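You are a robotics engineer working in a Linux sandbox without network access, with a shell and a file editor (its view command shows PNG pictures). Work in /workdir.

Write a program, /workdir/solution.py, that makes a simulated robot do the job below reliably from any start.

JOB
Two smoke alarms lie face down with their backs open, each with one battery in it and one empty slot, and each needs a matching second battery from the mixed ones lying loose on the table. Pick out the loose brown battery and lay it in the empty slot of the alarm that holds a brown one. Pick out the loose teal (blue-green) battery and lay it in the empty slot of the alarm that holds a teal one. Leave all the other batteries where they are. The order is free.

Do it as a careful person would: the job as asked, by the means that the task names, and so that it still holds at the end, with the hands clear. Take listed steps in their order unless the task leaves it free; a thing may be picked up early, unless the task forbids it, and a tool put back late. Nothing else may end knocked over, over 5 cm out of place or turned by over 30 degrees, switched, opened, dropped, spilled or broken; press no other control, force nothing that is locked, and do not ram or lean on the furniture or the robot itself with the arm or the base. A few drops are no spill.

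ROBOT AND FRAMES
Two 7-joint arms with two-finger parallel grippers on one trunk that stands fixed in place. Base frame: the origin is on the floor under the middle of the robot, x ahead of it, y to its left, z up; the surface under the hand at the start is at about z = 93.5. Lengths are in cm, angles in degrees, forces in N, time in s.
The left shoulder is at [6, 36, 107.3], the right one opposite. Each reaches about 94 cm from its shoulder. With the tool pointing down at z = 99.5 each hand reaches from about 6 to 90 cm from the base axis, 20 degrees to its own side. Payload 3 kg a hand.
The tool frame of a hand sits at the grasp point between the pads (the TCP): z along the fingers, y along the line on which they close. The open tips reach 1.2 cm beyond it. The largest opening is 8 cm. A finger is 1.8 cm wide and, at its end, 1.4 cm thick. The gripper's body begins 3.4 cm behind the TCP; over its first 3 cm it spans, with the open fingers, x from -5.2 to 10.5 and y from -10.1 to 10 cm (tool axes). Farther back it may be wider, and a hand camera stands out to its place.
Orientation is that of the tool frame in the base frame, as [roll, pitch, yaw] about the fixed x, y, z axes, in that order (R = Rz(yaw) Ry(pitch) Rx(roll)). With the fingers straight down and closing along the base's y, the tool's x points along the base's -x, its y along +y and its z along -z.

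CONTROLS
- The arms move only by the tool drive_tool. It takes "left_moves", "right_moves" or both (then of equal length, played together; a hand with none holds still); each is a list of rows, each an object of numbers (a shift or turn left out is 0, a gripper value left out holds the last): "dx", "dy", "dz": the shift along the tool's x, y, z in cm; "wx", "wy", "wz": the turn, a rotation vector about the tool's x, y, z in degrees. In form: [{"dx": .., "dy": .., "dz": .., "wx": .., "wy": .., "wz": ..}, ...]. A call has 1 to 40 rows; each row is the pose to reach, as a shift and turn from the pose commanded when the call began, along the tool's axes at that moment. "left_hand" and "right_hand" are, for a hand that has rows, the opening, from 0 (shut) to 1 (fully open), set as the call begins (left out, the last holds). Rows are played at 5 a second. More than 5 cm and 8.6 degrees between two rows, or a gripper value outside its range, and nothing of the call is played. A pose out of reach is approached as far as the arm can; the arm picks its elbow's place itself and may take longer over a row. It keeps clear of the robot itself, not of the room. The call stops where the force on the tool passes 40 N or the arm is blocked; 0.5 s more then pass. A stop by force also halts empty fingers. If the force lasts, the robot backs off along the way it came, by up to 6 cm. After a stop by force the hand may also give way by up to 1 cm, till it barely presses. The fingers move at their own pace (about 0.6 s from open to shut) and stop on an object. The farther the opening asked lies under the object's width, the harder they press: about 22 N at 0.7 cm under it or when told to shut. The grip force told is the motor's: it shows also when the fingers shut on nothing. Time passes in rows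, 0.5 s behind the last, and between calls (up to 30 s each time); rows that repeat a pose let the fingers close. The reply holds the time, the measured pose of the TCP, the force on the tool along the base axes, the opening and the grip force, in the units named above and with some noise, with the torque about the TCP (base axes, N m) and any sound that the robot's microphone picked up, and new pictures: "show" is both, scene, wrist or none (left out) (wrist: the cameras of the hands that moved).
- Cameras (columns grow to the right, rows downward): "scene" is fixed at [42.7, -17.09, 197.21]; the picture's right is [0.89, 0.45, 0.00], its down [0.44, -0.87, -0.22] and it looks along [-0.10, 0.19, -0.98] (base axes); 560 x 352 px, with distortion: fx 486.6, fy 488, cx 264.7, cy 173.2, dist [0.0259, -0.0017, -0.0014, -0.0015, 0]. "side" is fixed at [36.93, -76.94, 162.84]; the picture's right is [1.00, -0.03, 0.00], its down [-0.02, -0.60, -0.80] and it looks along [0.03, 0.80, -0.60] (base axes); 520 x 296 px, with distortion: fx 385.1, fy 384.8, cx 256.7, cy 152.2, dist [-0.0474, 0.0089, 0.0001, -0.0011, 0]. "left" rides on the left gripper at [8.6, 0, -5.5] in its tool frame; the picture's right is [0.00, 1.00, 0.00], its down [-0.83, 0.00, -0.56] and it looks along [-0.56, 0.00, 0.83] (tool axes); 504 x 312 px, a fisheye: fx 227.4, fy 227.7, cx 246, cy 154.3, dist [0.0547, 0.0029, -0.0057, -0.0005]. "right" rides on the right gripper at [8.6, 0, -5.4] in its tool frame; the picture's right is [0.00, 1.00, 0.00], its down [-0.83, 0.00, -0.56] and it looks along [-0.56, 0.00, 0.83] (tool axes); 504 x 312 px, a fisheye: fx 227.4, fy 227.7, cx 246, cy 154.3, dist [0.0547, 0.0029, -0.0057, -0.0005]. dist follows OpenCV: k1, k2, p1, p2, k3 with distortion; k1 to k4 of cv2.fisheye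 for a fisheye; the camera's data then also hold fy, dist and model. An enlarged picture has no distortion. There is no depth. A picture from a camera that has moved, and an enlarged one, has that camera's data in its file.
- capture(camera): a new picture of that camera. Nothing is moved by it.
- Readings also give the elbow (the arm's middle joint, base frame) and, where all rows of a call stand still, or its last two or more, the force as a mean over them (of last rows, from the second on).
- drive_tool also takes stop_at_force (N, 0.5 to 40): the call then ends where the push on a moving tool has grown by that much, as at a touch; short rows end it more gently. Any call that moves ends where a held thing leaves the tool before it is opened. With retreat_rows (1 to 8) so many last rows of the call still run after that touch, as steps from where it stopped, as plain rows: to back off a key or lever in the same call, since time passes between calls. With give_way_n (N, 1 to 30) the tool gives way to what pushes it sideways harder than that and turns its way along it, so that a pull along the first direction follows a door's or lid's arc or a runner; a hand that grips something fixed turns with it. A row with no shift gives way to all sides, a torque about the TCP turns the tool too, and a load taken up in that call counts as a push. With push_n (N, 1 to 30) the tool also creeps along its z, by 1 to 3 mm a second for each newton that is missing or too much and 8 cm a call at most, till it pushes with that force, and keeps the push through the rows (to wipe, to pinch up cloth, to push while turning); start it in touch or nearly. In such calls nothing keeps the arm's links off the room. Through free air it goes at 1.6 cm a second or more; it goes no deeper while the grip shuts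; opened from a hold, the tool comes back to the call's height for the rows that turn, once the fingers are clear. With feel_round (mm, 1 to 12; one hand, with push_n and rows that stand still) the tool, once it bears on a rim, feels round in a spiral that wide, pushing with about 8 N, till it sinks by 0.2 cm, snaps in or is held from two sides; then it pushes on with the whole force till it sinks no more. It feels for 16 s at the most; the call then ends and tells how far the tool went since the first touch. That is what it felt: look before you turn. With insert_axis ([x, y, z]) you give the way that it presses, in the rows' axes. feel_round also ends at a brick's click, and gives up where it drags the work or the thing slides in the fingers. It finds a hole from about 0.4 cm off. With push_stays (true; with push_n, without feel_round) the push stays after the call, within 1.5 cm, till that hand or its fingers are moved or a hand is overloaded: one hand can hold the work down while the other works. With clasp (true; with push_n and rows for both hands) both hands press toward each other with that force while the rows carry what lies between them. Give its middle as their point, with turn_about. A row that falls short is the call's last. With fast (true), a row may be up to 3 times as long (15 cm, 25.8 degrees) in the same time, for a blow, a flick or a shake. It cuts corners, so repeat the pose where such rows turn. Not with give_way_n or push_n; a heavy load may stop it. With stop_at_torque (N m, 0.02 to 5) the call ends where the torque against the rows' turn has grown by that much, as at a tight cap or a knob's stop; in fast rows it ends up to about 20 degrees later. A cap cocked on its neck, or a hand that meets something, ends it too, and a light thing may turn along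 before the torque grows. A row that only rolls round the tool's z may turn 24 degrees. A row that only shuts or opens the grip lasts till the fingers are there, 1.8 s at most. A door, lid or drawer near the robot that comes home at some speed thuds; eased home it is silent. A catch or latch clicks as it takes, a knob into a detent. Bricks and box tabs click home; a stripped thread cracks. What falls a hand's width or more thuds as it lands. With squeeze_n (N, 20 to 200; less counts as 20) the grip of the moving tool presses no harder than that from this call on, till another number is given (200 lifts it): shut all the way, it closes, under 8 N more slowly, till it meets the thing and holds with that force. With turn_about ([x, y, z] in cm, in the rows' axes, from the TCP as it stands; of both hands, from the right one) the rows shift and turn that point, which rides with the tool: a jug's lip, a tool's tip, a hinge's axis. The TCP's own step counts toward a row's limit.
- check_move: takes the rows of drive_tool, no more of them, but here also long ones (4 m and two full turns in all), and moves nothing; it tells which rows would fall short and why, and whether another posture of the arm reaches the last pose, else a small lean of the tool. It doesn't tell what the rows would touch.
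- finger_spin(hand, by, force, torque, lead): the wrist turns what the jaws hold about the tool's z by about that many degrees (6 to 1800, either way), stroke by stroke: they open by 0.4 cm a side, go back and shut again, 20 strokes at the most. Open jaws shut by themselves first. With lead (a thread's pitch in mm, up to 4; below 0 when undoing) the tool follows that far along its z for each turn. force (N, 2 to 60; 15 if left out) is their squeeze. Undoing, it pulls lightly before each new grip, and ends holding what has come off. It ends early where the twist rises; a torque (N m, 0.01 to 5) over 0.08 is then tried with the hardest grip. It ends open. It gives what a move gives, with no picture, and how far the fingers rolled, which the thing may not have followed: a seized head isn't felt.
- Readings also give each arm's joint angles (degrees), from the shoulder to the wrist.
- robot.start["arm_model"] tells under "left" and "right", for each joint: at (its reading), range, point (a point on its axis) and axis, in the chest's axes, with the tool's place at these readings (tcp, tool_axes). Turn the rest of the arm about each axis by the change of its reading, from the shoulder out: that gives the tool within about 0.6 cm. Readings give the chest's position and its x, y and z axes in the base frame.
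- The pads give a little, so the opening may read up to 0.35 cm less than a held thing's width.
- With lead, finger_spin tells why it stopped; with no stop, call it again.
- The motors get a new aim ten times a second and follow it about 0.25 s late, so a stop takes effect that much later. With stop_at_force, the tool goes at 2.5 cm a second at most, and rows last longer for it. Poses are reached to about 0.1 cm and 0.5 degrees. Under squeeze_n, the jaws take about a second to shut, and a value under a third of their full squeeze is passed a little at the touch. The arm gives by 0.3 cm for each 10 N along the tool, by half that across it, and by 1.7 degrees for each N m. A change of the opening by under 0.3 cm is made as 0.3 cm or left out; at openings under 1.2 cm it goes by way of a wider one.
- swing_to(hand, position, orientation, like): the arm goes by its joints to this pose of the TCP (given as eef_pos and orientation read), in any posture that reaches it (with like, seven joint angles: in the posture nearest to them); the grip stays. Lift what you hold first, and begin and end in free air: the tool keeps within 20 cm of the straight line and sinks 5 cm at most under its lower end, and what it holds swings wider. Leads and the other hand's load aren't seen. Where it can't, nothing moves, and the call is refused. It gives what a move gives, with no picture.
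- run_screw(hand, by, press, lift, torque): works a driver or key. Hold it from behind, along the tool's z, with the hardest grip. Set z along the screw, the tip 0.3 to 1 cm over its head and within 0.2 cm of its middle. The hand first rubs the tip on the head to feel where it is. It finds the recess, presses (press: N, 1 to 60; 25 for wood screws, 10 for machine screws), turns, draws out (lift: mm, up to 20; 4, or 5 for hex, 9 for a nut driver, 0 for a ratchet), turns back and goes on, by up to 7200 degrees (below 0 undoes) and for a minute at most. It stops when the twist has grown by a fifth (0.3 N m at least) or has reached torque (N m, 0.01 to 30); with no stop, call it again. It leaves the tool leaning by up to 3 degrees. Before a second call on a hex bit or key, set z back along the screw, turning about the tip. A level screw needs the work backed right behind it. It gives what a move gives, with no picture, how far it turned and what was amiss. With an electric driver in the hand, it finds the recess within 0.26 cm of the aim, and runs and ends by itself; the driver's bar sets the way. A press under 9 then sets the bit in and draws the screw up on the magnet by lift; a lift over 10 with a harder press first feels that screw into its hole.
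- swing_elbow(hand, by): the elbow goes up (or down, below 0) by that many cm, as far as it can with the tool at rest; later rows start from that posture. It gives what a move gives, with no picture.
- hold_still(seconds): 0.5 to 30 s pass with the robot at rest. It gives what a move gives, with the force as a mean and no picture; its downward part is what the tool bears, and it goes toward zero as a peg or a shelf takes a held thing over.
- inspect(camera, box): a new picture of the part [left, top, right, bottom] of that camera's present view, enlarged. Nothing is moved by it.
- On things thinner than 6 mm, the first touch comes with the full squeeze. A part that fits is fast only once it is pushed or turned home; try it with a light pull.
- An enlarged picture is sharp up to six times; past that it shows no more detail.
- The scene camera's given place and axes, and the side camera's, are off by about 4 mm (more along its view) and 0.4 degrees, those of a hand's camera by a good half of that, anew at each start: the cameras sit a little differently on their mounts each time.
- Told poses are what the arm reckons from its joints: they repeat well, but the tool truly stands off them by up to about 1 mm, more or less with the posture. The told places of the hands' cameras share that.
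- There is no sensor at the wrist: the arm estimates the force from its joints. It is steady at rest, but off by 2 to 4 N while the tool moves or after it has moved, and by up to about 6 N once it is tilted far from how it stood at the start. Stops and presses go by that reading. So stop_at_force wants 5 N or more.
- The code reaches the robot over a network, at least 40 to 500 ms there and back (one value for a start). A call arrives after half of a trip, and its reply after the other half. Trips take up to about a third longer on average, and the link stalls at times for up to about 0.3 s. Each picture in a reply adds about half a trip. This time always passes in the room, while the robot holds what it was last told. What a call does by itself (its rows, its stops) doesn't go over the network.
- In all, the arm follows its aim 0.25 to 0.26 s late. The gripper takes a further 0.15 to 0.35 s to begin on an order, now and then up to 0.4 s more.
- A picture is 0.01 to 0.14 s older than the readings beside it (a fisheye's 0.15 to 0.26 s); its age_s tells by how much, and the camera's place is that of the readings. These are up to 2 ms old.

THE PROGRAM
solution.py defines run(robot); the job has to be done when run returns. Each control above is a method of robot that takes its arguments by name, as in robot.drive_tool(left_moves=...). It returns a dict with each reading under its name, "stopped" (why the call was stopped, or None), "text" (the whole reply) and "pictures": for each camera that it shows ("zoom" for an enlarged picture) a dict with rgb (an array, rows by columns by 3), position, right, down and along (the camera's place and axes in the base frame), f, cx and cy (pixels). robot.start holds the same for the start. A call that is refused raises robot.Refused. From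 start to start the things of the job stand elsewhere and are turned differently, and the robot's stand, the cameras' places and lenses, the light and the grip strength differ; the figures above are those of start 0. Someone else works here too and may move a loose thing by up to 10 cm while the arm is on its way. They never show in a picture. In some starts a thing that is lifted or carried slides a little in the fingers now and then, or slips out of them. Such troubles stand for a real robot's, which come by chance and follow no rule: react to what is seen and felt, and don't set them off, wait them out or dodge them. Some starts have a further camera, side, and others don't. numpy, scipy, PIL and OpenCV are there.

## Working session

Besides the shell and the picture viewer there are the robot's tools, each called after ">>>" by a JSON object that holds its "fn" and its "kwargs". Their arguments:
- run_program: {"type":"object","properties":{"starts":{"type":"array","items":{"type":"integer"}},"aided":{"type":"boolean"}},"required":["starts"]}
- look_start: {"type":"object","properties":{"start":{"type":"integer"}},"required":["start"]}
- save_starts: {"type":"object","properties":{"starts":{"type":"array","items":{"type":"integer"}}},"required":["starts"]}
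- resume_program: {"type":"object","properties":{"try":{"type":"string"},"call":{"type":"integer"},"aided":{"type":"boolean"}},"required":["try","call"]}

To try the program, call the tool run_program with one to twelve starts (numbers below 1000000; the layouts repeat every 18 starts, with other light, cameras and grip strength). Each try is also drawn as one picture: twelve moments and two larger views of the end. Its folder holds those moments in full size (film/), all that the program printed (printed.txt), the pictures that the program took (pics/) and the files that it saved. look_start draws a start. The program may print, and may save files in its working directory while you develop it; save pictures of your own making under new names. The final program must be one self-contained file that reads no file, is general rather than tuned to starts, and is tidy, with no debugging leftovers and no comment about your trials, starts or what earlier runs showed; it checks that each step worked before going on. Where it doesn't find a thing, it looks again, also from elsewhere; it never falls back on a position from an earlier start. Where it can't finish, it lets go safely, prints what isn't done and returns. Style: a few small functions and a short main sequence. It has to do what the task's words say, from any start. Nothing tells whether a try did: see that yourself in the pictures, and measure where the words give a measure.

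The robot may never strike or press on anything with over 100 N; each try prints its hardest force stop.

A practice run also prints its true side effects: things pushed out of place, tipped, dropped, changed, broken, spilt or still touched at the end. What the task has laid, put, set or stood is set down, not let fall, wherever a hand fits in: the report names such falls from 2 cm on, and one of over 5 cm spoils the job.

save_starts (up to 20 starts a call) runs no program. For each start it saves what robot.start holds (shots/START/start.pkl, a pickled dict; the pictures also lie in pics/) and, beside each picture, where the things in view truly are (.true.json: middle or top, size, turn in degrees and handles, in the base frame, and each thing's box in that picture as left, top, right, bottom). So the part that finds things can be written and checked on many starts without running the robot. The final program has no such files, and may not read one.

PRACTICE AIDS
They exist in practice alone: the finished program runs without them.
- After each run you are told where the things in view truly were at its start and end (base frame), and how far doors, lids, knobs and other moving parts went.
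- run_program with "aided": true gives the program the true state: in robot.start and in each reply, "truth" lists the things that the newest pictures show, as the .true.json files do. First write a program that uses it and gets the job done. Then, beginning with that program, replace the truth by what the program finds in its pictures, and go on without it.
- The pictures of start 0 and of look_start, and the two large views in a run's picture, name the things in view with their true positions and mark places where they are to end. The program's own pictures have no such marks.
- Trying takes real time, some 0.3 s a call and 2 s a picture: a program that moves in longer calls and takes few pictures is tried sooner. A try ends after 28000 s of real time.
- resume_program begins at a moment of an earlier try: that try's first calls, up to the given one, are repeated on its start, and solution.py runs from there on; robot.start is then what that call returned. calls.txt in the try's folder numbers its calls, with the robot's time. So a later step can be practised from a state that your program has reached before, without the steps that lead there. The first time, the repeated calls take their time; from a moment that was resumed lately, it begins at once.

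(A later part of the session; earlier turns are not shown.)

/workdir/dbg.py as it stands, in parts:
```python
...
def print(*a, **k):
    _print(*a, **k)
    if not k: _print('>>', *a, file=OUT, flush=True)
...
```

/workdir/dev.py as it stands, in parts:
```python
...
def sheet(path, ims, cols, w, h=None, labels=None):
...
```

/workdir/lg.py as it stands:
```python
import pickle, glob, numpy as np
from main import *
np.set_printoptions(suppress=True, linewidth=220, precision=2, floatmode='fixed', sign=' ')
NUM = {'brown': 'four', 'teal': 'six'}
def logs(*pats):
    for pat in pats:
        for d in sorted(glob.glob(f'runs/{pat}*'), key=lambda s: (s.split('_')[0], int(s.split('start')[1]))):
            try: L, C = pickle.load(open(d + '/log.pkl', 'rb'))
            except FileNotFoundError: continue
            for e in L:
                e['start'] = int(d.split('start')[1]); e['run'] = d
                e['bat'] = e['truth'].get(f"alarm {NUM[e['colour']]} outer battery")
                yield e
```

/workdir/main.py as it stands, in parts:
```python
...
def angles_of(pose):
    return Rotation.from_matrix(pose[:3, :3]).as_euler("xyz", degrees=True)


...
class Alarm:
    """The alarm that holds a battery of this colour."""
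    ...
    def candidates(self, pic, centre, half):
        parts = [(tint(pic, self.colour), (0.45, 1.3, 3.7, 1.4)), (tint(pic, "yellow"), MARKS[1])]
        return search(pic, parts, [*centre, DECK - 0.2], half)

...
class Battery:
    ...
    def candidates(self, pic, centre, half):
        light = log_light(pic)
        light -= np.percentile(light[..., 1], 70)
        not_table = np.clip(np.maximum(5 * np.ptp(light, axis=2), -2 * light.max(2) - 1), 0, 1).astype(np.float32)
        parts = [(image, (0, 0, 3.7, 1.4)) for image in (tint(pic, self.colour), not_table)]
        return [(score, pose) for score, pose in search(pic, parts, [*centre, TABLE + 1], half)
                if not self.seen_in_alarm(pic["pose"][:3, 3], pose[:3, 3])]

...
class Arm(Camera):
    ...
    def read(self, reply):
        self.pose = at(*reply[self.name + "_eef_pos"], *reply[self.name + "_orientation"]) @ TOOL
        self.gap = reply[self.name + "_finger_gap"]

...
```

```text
truly, at the end (base frame, cm): alarm four outer battery middle [45.3, -12.1, 97.5], turned 0.0 degrees; alarm four outer battery slot top [45.3, -12.1, 96.3], turned -92.0 degrees; alarm six outer battery middle [39.3, 23.9, 94.2], turned -44.0 degrees; alarm six outer battery slot top [45.1, 12.9, 96.3], turned -90.0 degrees; pen middle [53.0, 47.0, 94.0], turned -78.0 degrees; empty battery carton middle [60.5, 53.5, 95.0], turned -76.0 degrees; test record pad middle [54.0, 65.0, 93.8], turned -87.0 degrees; new battery box front clip middle [63.1, -61.0, 97.9], turned to -0.0 degrees (shut 0.0, open 95.0); alarm back plate middle [55.0, -33.0, 93.8], turned -90.0 degrees; new battery box left clip middle [68.3, -52.1, 97.9], turned to -0.0 degrees (shut 0.0, open 95.0); new battery box lid middle [68.7, -60.8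, 98.7], turned -87.0 degrees; new battery middle [67.1, -56.4, 94.5], turned 3.0 degrees; new battery middle [67.5, -54.9, 94.5], turned 3.0 degrees; new battery middle [67.1, -57.9, 94.5], turned -177.0 degrees; new battery middle [67.2, -59.4, 94.5], turned 3.0 degrees; rechargeable battery middle [69.0, 51.0, 94.2], turned -11.0 degrees
truly, parts that move: load button slides from 0 (shut) to 2 (open) mm: -0 at the start, -0 to -0 on the way, -0 at the end; alarm six outer battery slot spring slides from 0 (shut) to 4 (open) mm: -0 at the start, -0 to -0 on the way, -0 at the end; new battery box front clip turns from 0 (shut) to 95 (open) degrees: -0 at the start, -0 to -0 on the way, -0 at the end; new battery box left clip turns from 0 (shut) to 95 (open) degrees: -0 at the start, -0 to -0 on the way, -0 at the end; alarm four outer battery slot spring slides from 0 (shut) to 4 (open) mm: -0 at the start, -0 to -0 on the way, -0 at the end; alarm four inner battery slot spring slides from 0 (shut) to 4 (open) mm: 2 at the start, 2 to 2 on the way, 2 at the end; alarm six inner battery slot spring slides from 0 (shut) to 4 (open) mm: 2.1 at the start, 2.1 to 2.1 on the way, 2.1 at the end
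Setback: lost sight of the alarm with a brown battery
Not done: the brown battery is not seated in its slot.
Setback: the slot shows as empty
Not done: the teal battery is not seated in its slot.

start 1204: the program ran to its end; ended at 125 s after 90 calls; force stops 0; side effects: none; picture: runs/015_start1204/film.png
truly, at the start (base frame, cm): alarm four outer battery middle [34.5, -0.4, 94.2], turned -74.0 degrees; alarm four outer battery slot top [55.1, -12.1, 96.3], turned -90.0 degrees; alarm six outer battery middle [44.9, 4.7, 94.2], turned 144.0 degrees; alarm six outer battery slot top [55.1, 12.9, 96.3], turned -90.0 degrees; alarm back plate middle [65.0, -33.0, 93.8], turned -90.0 degrees; number four smoke alarm middle [55.0, -15.0, 95.8], turned -90.0 degrees; alarm four inner battery middle [54.9, -13.7, 97.0], turned -180.0 degrees; alarm six outer battery slot spring middle [52.5, 12.9, 96.9], slid to -0.0 (shut 0.0, open 0.4); alarm six inner battery middle [54.9, 11.3, 97.0], turned -180.0 degrees; alarm four outer battery slot spring middle [52.5, -12.1, 96.9], slid to -0.0 (shut 0.0, open 0.4); number six smoke alarm middle [55.0, 10.0, 95.8], turned -90.0 degrees; number five smoke alarm middle [82.0, -36.5, 96.0], turned -78.0 degrees; load button middle [67.4, 20.4, 95.8], slid to -0.0 (shut 0.0, open 0.2); alarm five test button middle [85.8, -35.0, 96.2], slid to -0.0 (shut 0.0, open 0.1); rechargeable battery middle [38.0, 10.0, 94.2], turned 30.0 degrees; battery tester middle [70.0, 22.0, 95.4], turned -86.0 degrees
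truly, at the end (base frame, cm): alarm four outer battery middle [55.3, -12.0, 97.0], turned -1.0 degrees; alarm four outer battery slot top [55.3, -11.9, 96.3], turned -91.0 degrees; alarm six outer battery middle [55.2, 12.7, 97.0], turned -1.0 degrees; alarm six outer battery slot top [55.2, 12.8, 96.3], turned -91.0 degrees; pen middle [63.0, 47.0, 94.0], turned -78.0 degrees; empty battery carton middle [70.5, 53.5, 95.0], turned -76.0 degrees; alarm back plate middle [65.0, -33.0, 93.8], turned -90.0 degrees; new battery box front clip middle [73.1, -61.0, 97.9], turned to -0.0 degrees (shut 0.0, open 95.0); new battery middle [38.0, -15.0, 94.2], turned -20.0 degrees
truly, parts that move: alarm six outer battery slot spring slides from 0 (shut) to 4 (open) mm: -0 at the start, -0 to 2.2 on the way, 2.1 at the end; alarm four outer battery slot spring slides from 0 (shut) to 4 (open) mm: -0 at the start, -0 to 2.2 on the way, 2.2 at the end; load button slides from 0 (shut) to 2 (open) mm: -0 at the start, -0 to -0 on the way, -0 at the end; alarm five test button slides from 0 (shut) to 1 (open) mm: -0 at the start, -0 to -0 on the way, -0 at the end; new battery box left clip turns from 0 (shut) to 95 (open) degrees: -0 at the start, -0 to -0 on the way, -0 at the end; new battery box front clip turns from 0 (shut) to 95 (open) degrees: -0 at the start, -0 to -0 on the way, -0 at the end; alarm six test button slides from 0 (shut) to 1 (open) mm: -0 at the start, -0 to -0 on the way, -0 at the end; alarm four inner battery slot spring slides from 0 (shut) to 4 (open) mm: 2 at the start, 2 to 2.2 on the way, 2 at the end
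The brown battery is in its slot.
The teal battery is in its slot.

start 1205: the program ran to its end; ended at 158 s after 88 calls; force stops 0; side effects: none; picture: runs/015_start1205/film.png
truly, at the start (base frame, cm): alarm four outer battery middle [28.1, 3.1, 94.2], turned 173.0 degrees; alarm four outer battery slot top [50.1, -12.1, 96.3], turned -90.0 degrees; alarm six outer battery middle [56.2, 0.8, 94.2], turned 127.0 degrees; alarm six outer battery slot top [50.1, 12.9, 96.3], turned -90.0 degrees; alarm four inner battery middle [49.9, -13.7, 97.0], turned -180.0 degrees; number four smoke alarm middle [50.0, -15.0, 95.8], turned -90.0 degrees; load button middle [62.4, 20.4, 95.8], slid to -0.0 (shut 0.0, open 0.2); battery tester middle [65.0, 22.0, 95.4], turned -86.0 degrees; alarm back plate middle [60.0, -33.0, 93.8], turned -90.0 degrees; alarm six inner battery middle [49.9, 11.3, 97.0], turned -180.0 degrees; alarm six outer battery slot spring middle [47.5, 12.9, 96.9], slid to -0.0 (shut 0.0, open 0.4); number six smoke alarm middle [50.0, 10.0, 95.8], turned -90.0 degrees; new battery middle [33.0, -15.0, 94.2], turned -20.0 degrees; paint brush middle [76.0, 38.0, 94.3], turned -28.0 degrees; aerosol cap middle [95.0, 35.0, 108.6], turned -75.0 degrees; spent battery middle [45.0, -2.5, 94.2], turned -50.0 degrees
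truly, at the end (base frame, cm): alarm four outer battery middle [50.7, -12.0, 97.0], turned -4.0 degrees; alarm four outer battery slot top [50.7, -12.0, 96.3], turned -94.0 degrees; alarm six outer battery middle [50.3, 13.0, 97.0], turned -1.0 degrees; alarm six outer battery slot top [50.2, 13.0, 96.3], turned -91.0 degrees; pen middle [58.0, 47.0, 94.0], turned -78.0 degrees; test record pad middle [59.0, 65.0, 93.8], turned -87.0 degrees; empty battery carton middle [65.5, 53.5, 95.0], turned -76.0 degrees; alarm back plate middle [60.0, -33.0, 93.8], turned -90.0 degrees; new battery box front clip middle [68.1, -61.0, 97.9], turned to -0.0 degrees (shut 0.0, open 95.0); new battery box left clip middle [73.3, -52.1, 97.9], turned to -0.0 degrees (shut 0.0, open 95.0); new battery box lid middle [73.7, -60.8, 98.7], turned -87.0 degrees; new battery middle [72.1, -56.4, 94.5], turned 3.0 degrees; new battery middle [72.5, -54.9, 94.5], turned 3.0 degrees; new battery middle [72.1, -57.9, 94.5], turned -177.0 degrees; new battery middle [72.2, -59.4, 94.5], turned 3.0 degrees; rechargeable battery middle [74.0, 51.0, 94.2], turned -11.0 degrees
truly, parts that move: load button slides from 0 (shut) to 2 (open) mm: -0 at the start, -0 to -0 on the way, -0 at the end; alarm six outer battery slot spring slides from 0 (shut) to 4 (open) mm: -0 at the start, -0 to 2.2 on the way, 2.1 at the end; new battery box front clip turns from 0 (shut) to 95 (open) degrees: -0 at the start, -0 to -0 on the way, -0 at the end; new battery box left clip turns from 0 (shut) to 95 (open) degrees: -0 at the start, -0 to -0 on the way, -0 at the end; alarm four outer battery slot spring slides from 0 (shut) to 4 (open) mm: -0 at the start, -0 to 2.2 on the way, 2.2 at the end; alarm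 four inner battery slot spring slides from 0 (shut) to 4 (open) mm: 2 at the start, 2 to 2.2 on the way, 2 at the end; alarm six inner battery slot spring slides from 0 (shut) to 4 (open) mm: 2.1 at the start, 2.1 to 2.2 on the way, 2.1 at the end
The brown battery is in its slot.
The teal battery is in its slot.

start 1206: the program ran to its end; ended at 106 s after 77 calls; force stops 0; side effects: none; picture: runs/015_start1206/film.png
truly, at the start (base frame, cm): alarm four outer battery middle [27.7, -3.9, 94.2], turned -51.0 degrees; alarm four outer battery slot top [50.1, -12.1, 96.3], turned -90.0 degrees; alarm six outer battery middle [34.6, -4.4, 94.2], turned -83.0 degrees; alarm six outer battery slot top [50.1, 12.9, 96.3], turned -90.0 degrees; load button middle [62.4, 20.4, 95.8], slid to -0.0 (shut 0.0, open 0.2); alarm six inner battery middle [49.9, 11.3, 97.0], turned -180.0 degrees; battery tester middle [65.0, 22.0, 95.4], turned -86.0 degrees; alarm six outer battery slot spring middle [47.5, 12.9, 96.9], slid to -0.0 (shut 0.0, open 0.4); number six smoke alarm middle [50.0, 10.0, 95.8], turned -90.0 degrees; alarm back plate middle [75.0, 5.0, 93.8], turned -90.0 degrees; alarm back plate middle [60.0, -33.0, 93.8], turned -90.0 degrees; spent battery middle [45.0, -2.5, 94.2], turned -50.0 degrees; number five smoke alarm middle [77.0, -36.5, 96.0], turned -78.0 degrees; new battery box left clip middle [73.4, -52.1, 97.9], turned to -0.0 degrees (shut 0.0, open 95.0); paint brush middle [76.0, 38.0, 94.3], turned -28.0 degrees; rechargeable battery middle [33.0, 10.0, 94.2], turned 30.0 degrees
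truly, at the end (base frame, cm): alarm four outer battery middle [27.7, -3.9, 94.2], turned -52.0 degrees; alarm four outer battery slot top [49.9, -12.2, 96.3], turned -89.0 degrees; alarm six outer battery middle [50.6, 13.0, 97.0], turned -2.0 degrees; alarm six outer battery slot top [50.5, 13.1, 96.3], turned -91.0 degrees; pen middle [58.0, 47.0, 94.0], turned -78.0 degrees; test record pad middle [59.0, 65.0, 93.8], turned -87.0 degrees; empty battery carton middle [65.5, 53.5, 95.0], turned -76.0 degrees; alarm back plate middle [60.0, -33.0, 93.8], turned -90.0 degrees; new battery box lid middle [73.7, -60.7, 98.7], turned -87.0 degrees; new battery middle [72.5, -54.9, 94.5], turned 3.0 degrees; rechargeable battery middle [74.0, 51.0, 94.2], turned -11.0 degrees; new battery box middle [73.7, -60.7, 96.1], turned -87.0 degrees; number four smoke alarm middle [49.9, -15.1, 95.8], turned -89.0 degrees; rubber stamp middle [70.0, 70.5, 97.4], turned -98.0 degrees; alarm four inner battery middle [49.7, -13.7, 97.0], turned -179.0 degrees
truly, parts that move: load button slides from 0 (shut) to 2 (open) mm: -0 at the start, -0 to -0 on the way, -0 at the end; alarm six outer battery slot spring slides from 0 (shut) to 4 (open) mm: -0 at the start, -0 to 2.2 on the way, 2.1 at the end; new battery box left clip turns from 0 (shut) to 95 (open) degrees: -0 at the start, -0 to -0 on the way, -0 at the end; alarm four outer battery slot spring slides from 0 (shut) to 4 (open) mm: -0 at the start, -0 to -0 on the way, -0 at the end; new battery box front clip turns from 0 (shut) to 95 (open) degrees: -0 at the start, -0 to -0 on the way, -0 at the end; alarm six test button slides from 0 (shut) to 1 (open) mm: -0 at the start, -0 to -0 on the way, -0 at the end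; alarm four inner battery slot spring slides from 0 (shut) to 4 (open) mm: 2 at the start, 2 to 2 on the way, 2 at the end; alarm six inner battery slot spring slides from 0 (shut) to 4 (open) mm: 2.1 at the start, 2.1 to 2.2 on the way, 2.1 at the end
Setback: the battery has slid too far in the fingers
Not done: the brown battery is not seated in its slot.
The teal battery is in its slot.

start 1207: the program ran to its end; ended at 110 s after 88 calls; force stops 1, the hardest at 40 N; side effects: none; picture: runs/015_start1207/film.png
truly, at the start (base frame, cm): alarm four outer battery middle [39.6, 10.6, 94.2], turned 48.0 degrees; alarm four outer battery slot top [50.1, -12.1, 96.3], turned -90.0 degrees; alarm six outer battery middle [52.3, 19.7, 94.2], turned 2.0 degrees; alarm six outer battery slot top [50.1, 12.9, 96.3], turned -90.0 degrees; alarm four inner battery middle [49.9, -13.7, 97.0], turned -180.0 degrees; number four smoke alarm middle [50.0, -15.0, 95.8], turned -90.0 degrees; load button middle [62.4, 20.4, 95.8], slid to -0.0 (shut 0.0, open 0.2); battery tester middle [65.0, 22.0, 95.4], turned -86.0 degrees; spent battery middle [45.0, -2.5, 94.2], turned -50.0 degrees; pen middle [58.0, 47.0, 94.0], turned -78.0 degrees; number six smoke alarm middle [50.0, 10.0, 95.8], turned -90.0 degrees; alarm six inner battery middle [49.9, 11.3, 97.0], turned -180.0 degrees; alarm six outer battery slot spring middle [47.5, 12.9, 96.9], slid to -0.0 (shut 0.0, open 0.4); paint brush middle [76.0, 38.0, 94.3], turned -28.0 degrees; empty battery carton middle [65.5, 53.5, 95.0], turned -76.0 degrees; new battery middle [33.0, -15.0, 94.2], turned -20.0 degrees
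truly, at the end (base frame, cm): alarm four outer battery middle [50.5, -12.0, 97.0], turned 0.0 degrees; alarm four outer battery slot top [50.5, -12.0, 96.3], turned -92.0 degrees; alarm six outer battery middle [50.3, 12.9, 97.0], turned -1.0 degrees; alarm six outer battery slot top [50.3, 12.8, 96.3], turned -91.0 degrees; pen middle [58.0, 47.0, 94.0], turned -78.0 degrees; empty battery carton middle [65.5, 53.5, 95.0], turned -76.0 degrees; alarm back plate middle [60.0, -33.0, 93.8], turned -90.0 degrees; new battery box front clip middle [68.1, -61.0, 97.9], turned to -0.0 degrees (shut 0.0, open 95.0); new battery box lid middle [73.7, -60.7, 98.7], turned -87.0 degrees; new battery middle [72.1, -56.4, 94.5], turned 3.0 degrees; new battery middle [72.5, -54.9, 94.5], turned 3.0 degrees; new battery middle [72.1, -57.9, 94.5], turned -177.0 degrees; new battery middle [72.2, -59.3, 94.5], turned 3.0 degrees; rechargeable battery middle [74.0, 51.0, 94.2], turned -11.0 degrees; new battery middle [72.3, -62.3, 94.5], turned 3.0 degrees; new battery box middle [73.7, -60.7, 96.1], turned -87.0 degrees
truly, parts that move: load button slides from 0 (shut) to 2 (open) mm: -0 at the start, -0 to -0 on the way, -0 at the end; alarm six outer battery slot spring slides from 0 (shut) to 4 (open) mm: -0 at the start, -0 to 2.2 on the way, 2.1 at the end; new battery box front clip turns from 0 (shut) to 95 (open) degrees: -0 at the start, -0 to -0 on the way, -0 at the end; new battery box left clip turns from 0 (shut) to 95 (open) degrees: -0 at the start, -0 to -0 on the way, -0 at the end; alarm six inner battery slot spring slides from 0 (shut) to 4 (open) mm: 2.1 at the start, 2.1 to 2.2 on the way, 2.1 at the end; tester needle turns from 0 (shut) to 92 (open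) degrees: 0 at the start, 0 to 0 on the way, 0 at the end; alarm four outer battery slot spring slides from 0 (shut) to 4 (open) mm: -0 at the start, -0 to 2.3 on the way, 2.3 at the end; alarm four inner battery slot spring slides from 0 (shut) to 4 (open) mm: 2 at the start, 2 to 2.2 on the way, 2 at the end
The brown battery is in its slot.
The teal battery is in its slot.

start 1208: the program ran to its end; ended at 129 s after 88 calls; force stops 0; side effects: none; picture: runs/015_start1208/film.png
truly, at the start (base frame, cm): alarm four outer battery middle [40.2, -34.6, 94.2], turned -96.0 degrees; alarm four outer battery slot top [55.1, -17.1, 96.3], turned -90.0 degrees; alarm six outer battery middle [35.7, -7.5, 94.2], turned -56.0 degrees; alarm six outer battery slot top [55.1, 7.9, 96.3], turned -90.0 degrees; alarm six inner battery middle [54.9, 6.3, 97.0], turned -180.0 degrees; number six smoke alarm middle [55.0, 5.0, 95.8], turned -90.0 degrees; load button middle [67.4, 15.4, 95.8], slid to -0.0 (shut 0.0, open 0.2); number four smoke alarm middle [55.0, -20.0, 95.8], turned -90.0 degrees; alarm four inner battery middle [54.9, -18.7, 97.0], turned -180.0 degrees; battery tester middle [70.0, 17.0, 95.4], turned -86.0 degrees; spent battery middle [50.0, -7.5, 94.2], turned -50.0 degrees; alarm back plate middle [65.0, -38.0, 93.8], turned -90.0 degrees; rechargeable battery middle [38.0, 5.0, 94.2], turned 30.0 degrees; new battery middle [38.0, -20.0, 94.2], turned -20.0 degrees; alarm back plate middle [80.0, 0.0, 93.8], turned -90.0 degrees; number five smoke alarm middle [82.0, -41.5, 96.0], turned -78.0 degrees
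truly, at the end (base frame, cm): alarm four outer battery middle [55.5, -17.1, 97.0], turned -2.0 degrees; alarm four outer battery slot top [55.5, -17.1, 96.3], turned -92.0 degrees; alarm six outer battery middle [55.8, 8.1, 97.0], turned -5.0 degrees; alarm six outer battery slot top [55.7, 8.1, 96.3], turned -95.0 degrees; pen middle [63.0, 42.0, 94.0], turned -78.0 degrees; test record pad middle [64.0, 60.0, 93.8], turned -87.0 degrees; alarm back plate middle [65.0, -38.0, 93.8], turned -90.0 degrees; new battery middle [38.0, -20.0, 94.2], turned -20.0 degrees; empty battery carton middle [70.5, 48.5, 95.0], turned -76.0 degrees; number four smoke alarm middle [55.3, -20.0, 95.8], turned -92.0 degrees; alarm four inner battery middle [55.2, -18.6, 97.0], turned 178.0 degrees; new battery box front clip middle [73.1, -66.0, 97.9], turned to -0.0 degrees (shut 0.0, open 95.0)
truly, parts that move: load button slides from 0 (shut) to 2 (open) mm: -0 at the start, -0 to -0 on the way, -0 at the end; new battery box front clip turns from 0 (shut) to 95 (open) degrees: -0 at the start, -0 to -0 on the way, -0 at the end; alarm four outer battery slot spring slides from 0 (shut) to 4 (open) mm: -0 at the start, -0 to 2.2 on the way, 2.2 at the end; alarm four inner battery slot spring slides from 0 (shut) to 4 (open) mm: 2 at the start, 2 to 2.2 on the way, 2 at the end; new battery box left clip turns from 0 (shut) to 95 (open) degrees: -0 at the start, -0 to -0 on the way, -0 at the end; alarm six test button slides from 0 (shut) to 1 (open) mm: -0 at the start, -0 to -0 on the way, -0 at the end; alarm six outer battery slot spring slides from 0 (shut) to 4 (open) mm: -0 at the start, -0 to 2.2 on the way, 2.1 at the end; alarm six inner battery slot spring slides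 from 0 (shut) to 4 (open) mm: 2.1 at the start, 2.1 to 2.3 on the way, 2.1 at the end
The brown battery is in its slot.
The teal battery is in its slot.

start 1209: the program ran to its end; ended at 129 s after 87 calls; force stops 0; side effects: none; picture: runs/015_start1209/film.png
truly, at the start (base frame, cm): alarm four outer battery middle [54.7, -19.6, 94.2], turned 156.0 degrees; alarm four outer battery slot top [45.1, -17.1, 96.3], turned -90.0 degrees; alarm six outer battery middle [37.3, -0.7, 94.2], turned 85.0 degrees; alarm six outer battery slot top [45.1, 7.9, 96.3], turned -90.0 degrees; alarm six inner battery middle [44.9, 6.3, 97.0], turned -180.0 degrees; alarm six outer battery slot spring middle [42.5, 7.9, 96.9], slid to -0.0 (shut 0.0, open 0.4); number six smoke alarm middle [45.0, 5.0, 95.8], turned -90.0 degrees; load button middle [57.4, 15.4, 95.8], slid to -0.0 (shut 0.0, open 0.2); alarm back plate middle [55.0, -38.0, 93.8], turned -90.0 degrees; battery tester middle [60.0, 17.0, 95.4], turned -86.0 degrees; number four smoke alarm middle [45.0, -20.0, 95.8], turned -90.0 degrees; alarm four inner battery middle [44.9, -18.7, 97.0], turned -180.0 degrees; alarm four outer battery slot spring middle [42.5, -17.1, 96.9], slid to -0.0 (shut 0.0, open 0.4); number five smoke alarm middle [72.0, -41.5, 96.0], turned -78.0 degrees; spent battery middle [40.0, -7.5, 94.2], turned -50.0 degrees; alarm back plate middle [70.0, 0.0, 93.8], turned -90.0 degrees
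truly, at the end (base frame, cm): alarm four outer battery middle [45.2, -17.0, 97.5], turned -1.0 degrees; alarm four outer battery slot top [45.2, -17.1, 96.3], turned -90.0 degrees; alarm six outer battery middle [45.2, 8.1, 97.0], turned -1.0 degrees; alarm six outer battery slot top [45.2, 8.0, 96.3], turned -91.0 degrees; pen middle [53.0, 42.0, 94.0], turned -78.0 degrees; test record pad middle [54.0, 60.0, 93.8], turned -87.0 degrees; alarm back plate middle [55.0, -38.0, 93.8], turned -90.0 degrees; empty battery carton middle [60.5, 48.5, 95.0], turned -76.0 degrees; new battery box front clip middle [63.1, -66.0, 97.9], turned to -0.0 degrees (shut 0.0, open 95.0); new battery box left clip middle [68.4, -57.1, 97.9], turned to -0.0 degrees (shut 0.0, open 95.0); rubber stamp middle [65.0, 65.5, 97.4], turned -98.0 degrees; number four smoke alarm middle [45.1, -20.0, 95.8], turned -90.0 degrees; new battery box lid middle [68.7, -65.7, 98.7], turned -87.0 degrees; new battery middle [67.5, -59.9, 94.5], turned 3.0 degrees; new battery middle [67.1, -61.4, 94.5], turned 3.0 degrees; rechargeable battery middle [69.0, 46.0, 94.2], turned -11.0 degrees
truly, parts that move: alarm six outer battery slot spring slides from 0 (shut) to 4 (open) mm: -0 at the start, -0 to 2.2 on the way, 2.1 at the end; load button slides from 0 (shut) to 2 (open) mm: -0 at the start, -0 to -0 on the way, -0 at the end; alarm four outer battery slot spring slides from 0 (shut) to 4 (open) mm: -0 at the start, -0 to -0 on the way, -0 at the end; new battery box left clip turns from 0 (shut) to 95 (open) degrees: -0 at the start, -0 to -0 on the way, -0 at the end; new battery box front clip turns from 0 (shut) to 95 (open) degrees: -0 at the start, -0 to -0 on the way, -0 at the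 end; alarm four inner battery slot spring slides from 0 (shut) to 4 (open) mm: 2 at the start, 2 to 2.2 on the way, 2 at the end; alarm six inner battery slot spring slides from 0 (shut) to 4 (open) mm: 2.1 at the start, 2.1 to 2.2 on the way, 2.1 at the end
Setback: the slot shows as laid
Not done: the brown battery is not seated in its slot.
The teal battery is in its slot.

start 1210: the program ran to its end; ended at 134 s after 89 calls; force stops 0; side effects: none; picture: runs/015_start1210/film.png
truly, at the start (base frame, cm): alarm four outer battery middle [56.3, -6.5, 94.2], turned -15.0 degrees; alarm four outer battery slot top [50.1, -17.1, 96.3], turned -90.0 degrees; alarm six outer battery middle [36.4, -25.2, 94.2], turned 157.0 degrees; alarm six outer battery slot top [50.1, 7.9, 96.3], turned -90.0 degrees; load button middle [62.4, 15.4, 95.8], slid to -0.0 (shut 0.0, open 0.2); battery tester middle [65.0, 17.0, 95.4], turned -86.0 degrees; alarm six inner battery middle [49.9, 6.3, 97.0], turned -180.0 degrees; alarm six outer battery slot spring middle [47.5, 7.9, 96.9], slid to -0.0 (shut 0.0, open 0.4); number six smoke alarm middle [50.0, 5.0, 95.8], turned -90.0 degrees; paint brush middle [76.0, 33.0, 94.3], turned -28.0 degrees; alarm back plate middle [60.0, -38.0, 93.8], turned -90.0 degrees; alarm back plate middle [75.0, 0.0, 93.8], turned -90.0 degrees; pen middle [58.0, 42.0, 94.0], turned -78.0 degrees; rechargeable battery middle [33.0, 5.0, 94.2], turned 30.0 degrees; spent battery middle [45.0, -7.5, 94.2], turned -50.0 degrees; number four smoke alarm middle [50.0, -20.0, 95.8], turned -90.0 degrees
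truly, at the end (base frame, cm): alarm four outer battery middle [50.6, -16.9, 97.0], turned -3.0 degrees; alarm four outer battery slot top [50.6, -16.8, 96.3], turned -93.0 degrees; alarm six outer battery middle [50.3, 8.1, 97.0], turned -1.0 degrees; alarm six outer battery slot top [50.3, 8.0, 96.3], turned -91.0 degrees; pen middle [58.0, 42.0, 94.0], turned -78.0 degrees; test record pad middle [59.0, 60.0, 93.8], turned -87.0 degrees; alarm back plate middle [60.0, -38.0, 93.8], turned -90.0 degrees; empty battery carton middle [65.5, 48.5, 95.0], turned -76.0 degrees; new battery box front clip middle [68.1, -66.0, 97.9], turned to -0.0 degrees (shut 0.0, open 95.0); number four smoke alarm middle [50.3, -19.7, 95.8], turned -93.0 degrees; new battery middle [33.0, -20.0, 94.2], turned -20.0 degrees; alarm four inner battery middle [50.3, -18.4, 97.0], turned 177.0 degrees; new battery box left clip middle [73.4, -57.1, 97.9], turned to -0.0 degrees (shut 0.0, open 95.0); alarm four outer battery slot spring middle [47.8, -16.7, 96.9], slid to 0.22 (shut 0.0, open 0.4); rubber stamp middle [70.0, 65.5, 97.4], turned -98.0 degrees; ink pad middle [59.4, 76.5, 94.0], turned -88.0 degrees
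truly, parts that move: load button slides from 0 (shut) to 2 (open) mm: -0 at the start, -0 to -0 on the way, -0 at the end; alarm six outer battery slot spring slides from 0 (shut) to 4 (open) mm: -0 at the start, -0 to 2.2 on the way, 2.1 at the end; new battery box left clip turns from 0 (shut) to 95 (open) degrees: -0 at the start, -0 to -0 on the way, -0 at the end; alarm four outer battery slot spring slides from 0 (shut) to 4 (open) mm: -0 at the start, -0 to 2.2 on the way, 2.2 at the end; new battery box front clip turns from 0 (shut) to 95 (open) degrees: -0 at the start, -0 to -0 on the way, -0 at the end; alarm four inner battery slot spring slides from 0 (shut) to 4 (open) mm: 2 at the start, 2 to 2.2 on the way, 2 at the end; alarm six inner battery slot spring slides from 0 (shut) to 4 (open) mm: 2.1 at the start, 2.1 to 2.2 on the way, 2.1 at the end
The brown battery is in its slot.
The teal battery is in its slot.

start 1211: the program ran to its end; ended at 118 s after 90 calls; force stops 0; side effects: none; picture: runs/015_start1211/film.png
truly, at the start (base frame, cm): alarm four outer battery middle [56.2, -2.9, 94.2], turned -129.0 degrees; alarm four outer battery slot top [45.1, -12.1, 96.3], turned -90.0 degrees; alarm six outer battery middle [30.3, -19.4, 94.2], turned 174.0 degrees; alarm six outer battery slot top [45.1, 12.9, 96.3], turned -90.0 degrees; alarm six inner battery middle [44.9, 11.3, 97.0], turned -180.0 degrees; number six smoke alarm middle [45.0, 10.0, 95.8], turned -90.0 degrees; alarm back plate middle [55.0, -33.0, 93.8], turned -90.0 degrees; load button middle [57.4, 20.4, 95.8], slid to -0.0 (shut 0.0, open 0.2); battery tester middle [60.0, 22.0, 95.4], turned -86.0 degrees; spent battery middle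 [40.0, -2.5, 94.2], turned -50.0 degrees; number four smoke alarm middle [45.0, -15.0, 95.8], turned -90.0 degrees; alarm four inner battery middle [44.9, -13.7, 97.0], turned -180.0 degrees; new battery box left clip middle [68.4, -52.1, 97.9], turned to -0.0 degrees (shut 0.0, open 95.0); number five smoke alarm middle [72.0, -36.5, 96.0], turned -78.0 degrees; rechargeable battery middle [28.0, 10.0, 94.2], turned 30.0 degrees; new battery box front clip middle [63.1, -61.0, 97.9], turned to -0.0 degrees (shut 0.0, open 95.0)
truly, at the end (base frame, cm): alarm four outer battery middle [45.3, -12.1, 97.0], turned 0.0 degrees; alarm four outer battery slot top [45.3, -12.1, 96.3], turned -90.0 degrees; alarm six outer battery middle [45.4, 13.1, 97.0], turned -2.0 degrees; alarm six outer battery slot top [45.4, 13.0, 96.3], turned -92.0 degrees; pen middle [53.0, 47.0, 94.0], turned -78.0 degrees; empty battery carton middle [60.5, 53.5, 95.0], turned -76.0 degrees; test record pad middle [54.0, 65.0, 93.8], turned -87.0 degrees; new battery box front clip middle [63.1, -61.0, 97.9], turned to -0.0 degrees (shut 0.0, open 95.0); alarm back plate middle [55.0, -33.0, 93.8], turned -90.0 degrees; new battery box left clip middle [68.4, -52.1, 97.9], turned to -0.0 degrees (shut 0.0, open 95.0); new battery box lid middle [68.7, -60.7, 98.7], turned -87.0 degrees; new battery middle [67.1, -56.4, 94.5], turned 3.0 degrees; new battery middle [67.5, -54.9, 94.5], turned 3.0 degrees; new battery middle [67.1, -57.9, 94.5], turned -177.0 degrees; new battery middle [67.2, -59.3, 94.5], turned 3.0 degrees; rechargeable battery middle [69.0, 51.0, 94.2], turned -11.0 degrees
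truly, parts that move: load button slides from 0 (shut) to 2 (open) mm: -0 at the start, -0 to -0 on the way, -0 at the end; new battery box left clip turns from 0 (shut) to 95 (open) degrees: -0 at the start, -0 to -0 on the way, -0 at the end; new battery box front clip turns from 0 (shut) to 95 (open) degrees: -0 at the start, -0 to -0 on the way, -0 at the end; alarm six outer battery slot spring slides from 0 (shut) to 4 (open) mm: -0 at the start, -0 to 2.2 on the way, 2.1 at the end; alarm four outer battery slot spring slides from 0 (shut) to 4 (open) mm: -0 at the start, -0 to 2.2 on the way, 2.2 at the end; alarm four inner battery slot spring slides from 0 (shut) to 4 (open) mm: 2 at the start, 2 to 2.2 on the way, 2 at the end; alarm six inner battery slot spring slides from 0 (shut) to 4 (open) mm: 2.1 at the start, 2.1 to 2.2 on the way, 2.1 at the end
The brown battery is in its slot.
The teal battery is in its slot.
```

```bash
cd /workdir && python - <<'E'
import re,glob
rows=[]
for d in sorted(glob.glob('runs/015*')):
    t=open(d+'/log.txt').read()
    for part in t.split('RELEASE')[1:]:
        L=part.split('\n'); u=float(L[0].split('[')[1].split()[0]); keep=[]
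        for l in L[1:]:
            if l.startswith('>>'): keep.append(l[:14]); break
            if 'state' in l: keep.append(re.sub(r'\(\[\S+ \S+ ','(',l.strip()[6:]))
            if 'pressed' in l: keep.append('z'+l.split()[2]+' F'+l.split()[-1])
        rows.append((u,d[-4:]+L[0]+' '+' | '.join(keep)))
for r in sorted(rows): print(r[1])
E
sed -n 8,20p runs/015_start1203/log.txt; sed -n 6,12p runs/015_start1206/log.txt; cat > t16.py <<'E'
from lg import *
from dev import sheet
E=[e for e in logs('015_start1203') if e['cam']!='scene' and e['colour']=='brown' and e['stack'][0]=='approach' and 'calibrate' not in e['stack']][:4]
E+=[e for e in logs('015_start1206') if 'in_hand' in e][:3]+[e for e in logs('015_start1209') if e.get('state')=='laid'][1:2]
ims=[];lab=[]
for e in E:
    im=e['pic']['rgb'].astype(float); ims.append(im*190/np.percentile(im,97)); lab.append(str(e['start'])+' '+e.get('state',''))
sheet('v/a.png',ims,4,360,360,lab)
E
python t16.py
```

```text
1200 brown [-0.80  2.90  0.80] laid [0.40 0.88 0.28] (97.7], 18) | z99.02 F20.6] | seated [0.74 0.40 0.19] (97.0], 13) | >> The brown b
1210 teal [-0.60  2.90  0.80] laid [0.62 0.91 0.32] (97.5], 12) | z98.93 F15.9] | seated [0.77 0.46 0.42] (97.0], 0) | >> The teal ba
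1207 brown [-0.50  2.90  0.80] laid [0.62 0.89 0.40] (97.5], 12) | z98.99 F-0.8] | seated [0.69 0.28 0.31] (97.0], 17) | >> The brown b
1202 brown [-0.40  2.90  0.80] laid [0.66 0.88 0.38] (97.5], 13) | z99.01 F18.4] | seated [0.69 0.34 0.26] (97.0], 11) | >> The brown b
1209 brown [-0.30  2.80  0.80] laid [0.47 0.83 0.25] (97.7], 18) | z99.83 F0.0] | laid [0.50 0.82 0.32] (97.5], 24) | >> Setback: th
1200 teal [-0.20  2.90  1.00] laid [0.68 0.92 0.34] (97.5], 12) | z99.02 F17.5] | seated [0.67 0.41 0.24] (97.0], 0) | >> The teal ba
1204 brown [-0.20  2.90  0.70] laid [0.65 0.89 0.30] (97.5], 12) | z98.94 F14.6] | seated [0.78 0.44 0.13] (97.0], 2) | >> The brown b
1205 teal [-0.20  2.90  0.80] laid [0.65 0.91 0.32] (97.5], 12) | z98.95 F16.0] | seated [0.57 0.38 0.31] (97.0], 0) | >> The teal ba
1207 teal [0.00 3.00 0.90] laid [0.59 0.80 0.41] (97.5], 12) | z98.95 F15.5] | seated [0.58 0.36 0.43] (97.0], 0) | >> The teal ba
1209 teal [0.10 2.90 0.80] laid [0.65 0.92 0.35] (97.5], 12) | z98.96 F15.8] | seated [0.72 0.43 0.27] (97.0], 4) | >> The teal ba
1211 brown [0.10 2.80 0.80] laid [0.59 0.79 0.39] (97.5], 12) | z98.99 F17.5] | seated [0.75 0.39 0.28] (97.0], 7) | >> The brown b
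1211 teal [0.10 2.91 0.80] laid [0.58 0.86 0.41] (97.5], 12) | z98.97 F22.7] | seated [0.75 0.50 0.37] (97.0], 0) | >> The teal ba
1201 brown [0.20 2.90 0.70] laid [0.64 0.90 0.33] (97.5], 12) | z98.94 F18.0] | seated [0.73 0.47 0.15] (97.0], 0) | >> The brown b
1202 teal [0.20 2.90 0.90] laid [0.67 0.89 0.33] (97.5], 12) | z98.97 F16.5] | seated [0.67 0.40 0.27] (97.0], 0) | >> The teal ba
1204 teal [0.20 2.80 0.80] laid [0.70 0.90 0.27] (97.5], 12) | z98.95 F20.1] | seated [0.69 0.26 0.37] (97.0], 0) | >> The teal ba
1208 teal [0.21 2.72 0.80] laid [0.54 0.68 0.26] (97.5], 13) | z99.01 F16.3] | seated [0.64 0.41 0.28] (97.0], 24) | >> The teal ba
1201 teal [0.22 2.74 0.80] laid [0.54 0.67 0.47] (97.5], 13) | z98.95 F14.8] | seated [0.74 0.47 0.39] (97.0], 9) | >> The teal ba
1205 brown [0.25 2.82 0.80] laid [0.56 0.80 0.34] (97.5], 12) | z98.97 F18.2] | seated [0.73 0.46 0.16] (97.0], 8) | >> The brown b
1203 brown [0.30 2.81 0.70] >> Setback: lo
1206 teal [0.30 2.90 0.90] laid [0.63 0.83 0.42] (97.5], 12) | z98.91 F21.7] | seated [0.47 0.35 0.27] (97.0], 6) | >> The teal ba
1208 brown [0.30 2.90 1.00] laid [0.64 0.88 0.35] (97.5], 12) | z99.00 F18.6] | seated [0.77 0.44 0.29] (97.0], 8) | >> The brown b
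1210 brown [0.35 2.81 0.70] laid [0.56 0.87 0.27] (97.5], 12) | z98.95 F18.5] | seated [0.78 0.46 0.14] (97.0], 0) | >> The brown b
24 t43 left alarm with a brown battery [ 45.09 -15.11  97.70] yaw 1 fit 0.74 err [ 0.09 -0.11 -0.10] 0.9
   in hand gap 1.31 seen 0.70 [ 0.93  0.00 -1.05] pitch 2.0 true [ 0.78  0.04 -1.02] 2.9
   in hand gap 1.31 seen 0.70 [ 0.96  0.00 -1.08] pitch 2.0 true [ 0.89  0.01 -1.02] 2.3
   RELEASE brown [0.30 2.81 0.70]
35 t56 left alarm with a brown battery NOT FOUND
38 t58 left alarm with a brown battery NOT FOUND
40 t61 left alarm with a brown battery NOT FOUND
44 t65 left alarm with a brown battery NOT FOUND
>> Setback: lost sight of the alarm with a brown battery
>> Not done: the brown battery is not seated in its slot.
   state empty [ 0.00 -0.00 -0.00] ([39.3, 23.9, 94.2], 0)
51 t75 scene alarm with a teal battery [45.07  9.96 97.77] yaw -1 fit 0.86 err [ 0.07 -0.04 -0.03] -0.6
   state empty [-0.01 -0.00 -0.01] ([39.3, 23.9, 94.2], 0)
14 t15 left loose brown battery [27.59 -3.81 94.21] yaw -51 fit 0.77 err [-0.14 -0.03  0.01] -0.1
   state empty [-0.00 -0.00 -0.00] ([54.1, -13.0, 99.7], 14)
24 t30 left alarm with a brown battery [ 49.84 -15.00  97.70] yaw 1 fit 0.80 err [-0.16 -0.00 -0.10] 1.0
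   in hand gap 1.31 seen 0.28 [ 0.46 -0.01 -1.23] pitch 13.7 true [ 0.95 -0.02 -1.41] 13.5
>> Setback: the battery has slid too far in the fingers
>> Not done: the brown battery is not seated in its slot.
   ! 29 ['drive'] stopped in row 8 (left hand): the force on the tool changed by as much as was asked; the commanded pose now lies on the row's line, as far along as the tool got []
```

View /workdir/v/a.png

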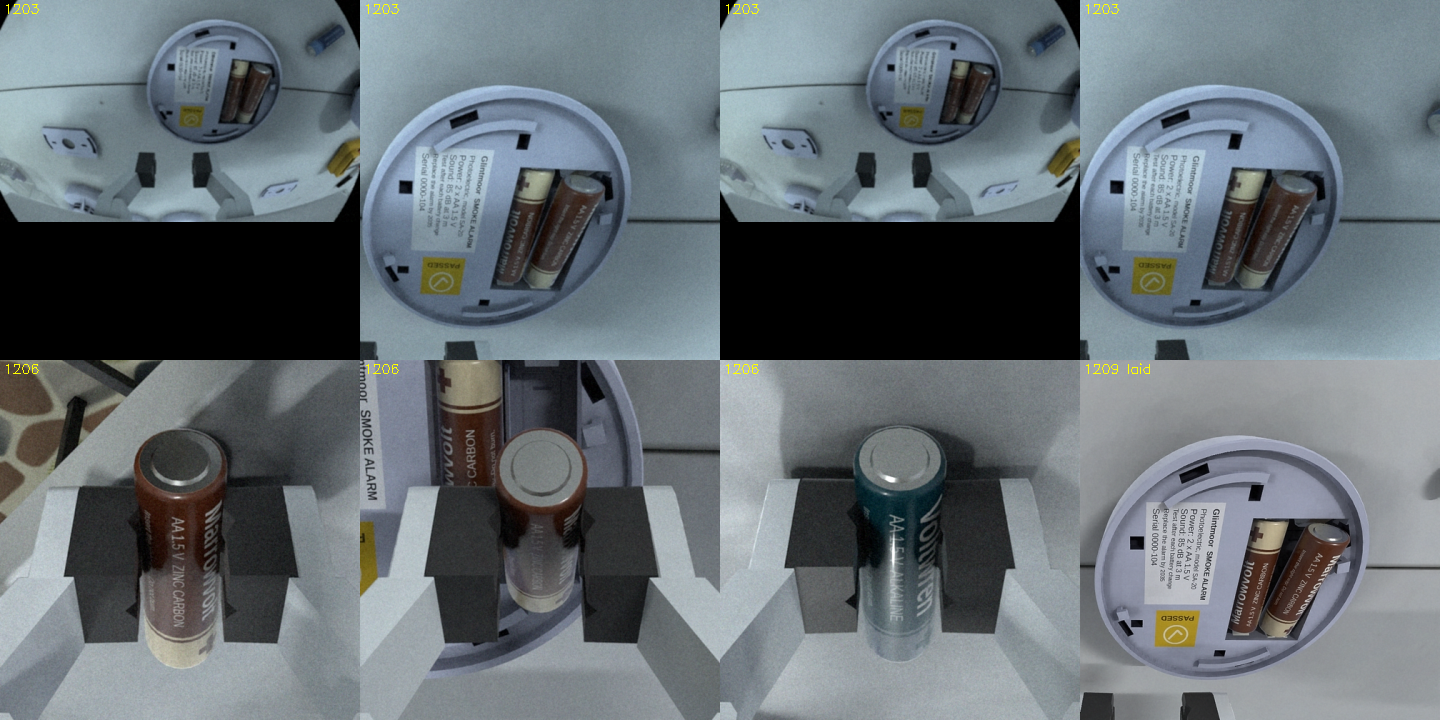

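```bash
cd /workdir && cat > t22.py <<'E'
from lg import *
from multiprocessing import Pool
cv2.setNumThreads(1)
def job(e):
    t=e['truth'].get(f"number {NUM[e['colour']]} smoke alarm"); al=Alarm(e['colour']); pic=e['pic']
    zoom=pic['rgb'].shape[0]>400 or 'model' not in pic and 'dist' not in pic
    C=al.candidates(pic,t['centre'][:2] if e['cam']!='scene' or zoom else (32,0),6 if zoom else 50 if e['cam']=='scene' else 15)
    true=[c for c,p in C if norm(p[:2,3]-t['centre'][:2])<2 and abs((angles_of(p)[2]-t['yaw']-90+180)%360-180)<25]
    false=[c for c,p in C if not(norm(p[:2,3]-t['centre'][:2])<2 and abs((angles_of(p)[2]-t['yaw']-90+180)%360-180)<25)]
    return (e['start'],e['colour'],e['cam']=='scene',zoom,'/'.join(e['stack'][:-2]),max(true,default=0),max(false,default=0))
if __name__=='__main__':
    E=[e for e in logs('015') if 'sight' in e['stack'] and 'pick' not in e['stack'] and (e['cam']!='scene' or 'state' in e) and not (e['start']==1203 and e['colour']=='teal')]
    with Pool(2) as P: R=P.map(job,E)
    import collections; G=collections.defaultdict(list)
    for r in R: G[r[1:5]].append((r[5],r[6],r[0]))
    for k,v in sorted(G.items()): v=np.array(sorted(v)); print(k,len(v),'true low',v[:5,0],v[0,2],'med %.2f'%np.median(v[:,0]),'false max %.2f'%v[:,1].max())
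E
python t22.py; grep -h "scene alarm\|t alarm" runs/015*/log.txt | grep -v NOT | sed 's/.*fit //' | python -c "
import sys,numpy as np
A=np.array([[float(x) for x in l.replace('err','').replace('[',' ').replace(']',' ').split()] for l in sys.stdin]); print(len(A),A[:,0].min())"; for k in 0 1; do grep -h -A1 "state laid\|state seated" runs/015*/log.txt | grep "t alarm" | sed 's/.*fit //' ; break; done | python -c "
import sys,numpy as np
A=np.array([[float(x) for x in l.replace('err','').replace('[',' ').replace(']',' ').split()] for l in sys.stdin]); print(len(A),A.mean(0).round(2),A.std(0).round(2),abs(A).max(0))"; grep "!" runs/015_start1209/log.txt
```

```text
42 [ 0.92 -0.01  0.02 -0.05  0.1 ] [0.04 0.07 0.06 0.05 0.34] [0.96 0.17 0.19 0.13 0.7 ]
   ! 37 ['press', 'drive'] stopped in row 19 (right hand): the force on the tool changed by as much as was asked; the commanded pose now lies on the row's line, as far along as the tool got []multiprocessing.pool.RemoteTraceback: 
"""
Traceback (most recent call last):
  File "/workdir/t22.py", line 7, in job
    C=al.candidates(pic,t['centre'][:2] if e['cam']!='scene' or zoom else (32,0),6 if zoom else 50 if e['cam']=='scene' else 15)
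                        ~^^^^^^^^^^
TypeError: 'NoneType' object is not subscriptable
"""

The above exception was the direct cause of the following exception:

Traceback (most recent call last):
  File "/workdir/t22.py", line 13, in <module>
    with Pool(2) as P: R=P.map(job,E)
                         ~~~~~^^^^^^^
TypeError: 'NoneType' object is not subscriptable
Traceback (most recent call last):
  File "<string>", line 3, in <module>
    A=np.array([[float(x) for x in l.replace('err','').replace('[',' ').replace(']',' ').split()] for l in sys.stdin]); print(len(A),A[:,0].min())
ValueError: setting an array element with a sequence. The requested array has an inhomogeneous shape after 1 dimensions. The detected shape was (90,) + inhomogeneous part.
```

```bash
cd /workdir && sed -i "s/E=\[e for e in logs('015') if 'sight'/E=[e for e in logs('015') if e['truth'].get(f\"number {NUM[e['colour']]} smoke alarm\") and 'sight'/" t22.py && python t22.py 2>&1 | tail -20;  grep -h "scene alarm\|t alarm" runs/01[2345]*/log.txt | grep -v NOT | sed 's/.*fit //' | cut -c1-4 | sort | head -5 | xargs;  grep -h "loose" runs/01[2345]*/log.txt | grep -v NOT | sed 's/.*fit //' | cut -c1-4 | sort | head -5 | xargs
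```

```text
('brown', False, False, '') 24 true low [ 0.00  0.44  0.45  0.48  0.55] 1203.0 med 0.61 false max 0.00
('brown', False, False, 'lay') 12 true low [ 0.57  0.64  0.68  0.70  0.71] 1203.0 med 0.71 false max 0.44
('brown', False, True, '') 23 true low [ 0.40  0.40  0.40  0.46  0.49] 1203.0 med 0.51 false max 0.00
('brown', False, True, 'lay') 12 true low [ 0.56  0.62  0.63  0.65  0.66] 1203.0 med 0.68 false max 0.43
('brown', True, True, '') 16 true low [ 0.00  0.00  0.00  0.00  0.00] 1200.0 med 0.00 false max 0.00
('teal', False, False, '') 22 true low [ 0.45  0.47  0.48  0.48  0.59] 1206.0 med 0.63 false max 0.00
('teal', False, False, 'lay') 11 true low [ 0.56  0.63  0.71  0.74  0.75] 1207.0 med 0.75 false max 0.49
('teal', False, True, '') 22 true low [ 0.47  0.48  0.49  0.49  0.56] 1207.0 med 0.59 false max 0.00
('teal', False, True, 'lay') 11 true low [ 0.61  0.62  0.68  0.68  0.71] 1207.0 med 0.72 false max 0.43
0.68 0.69 0.71 0.72 0.73
0.50 0.50 0.52 0.53 0.53
```

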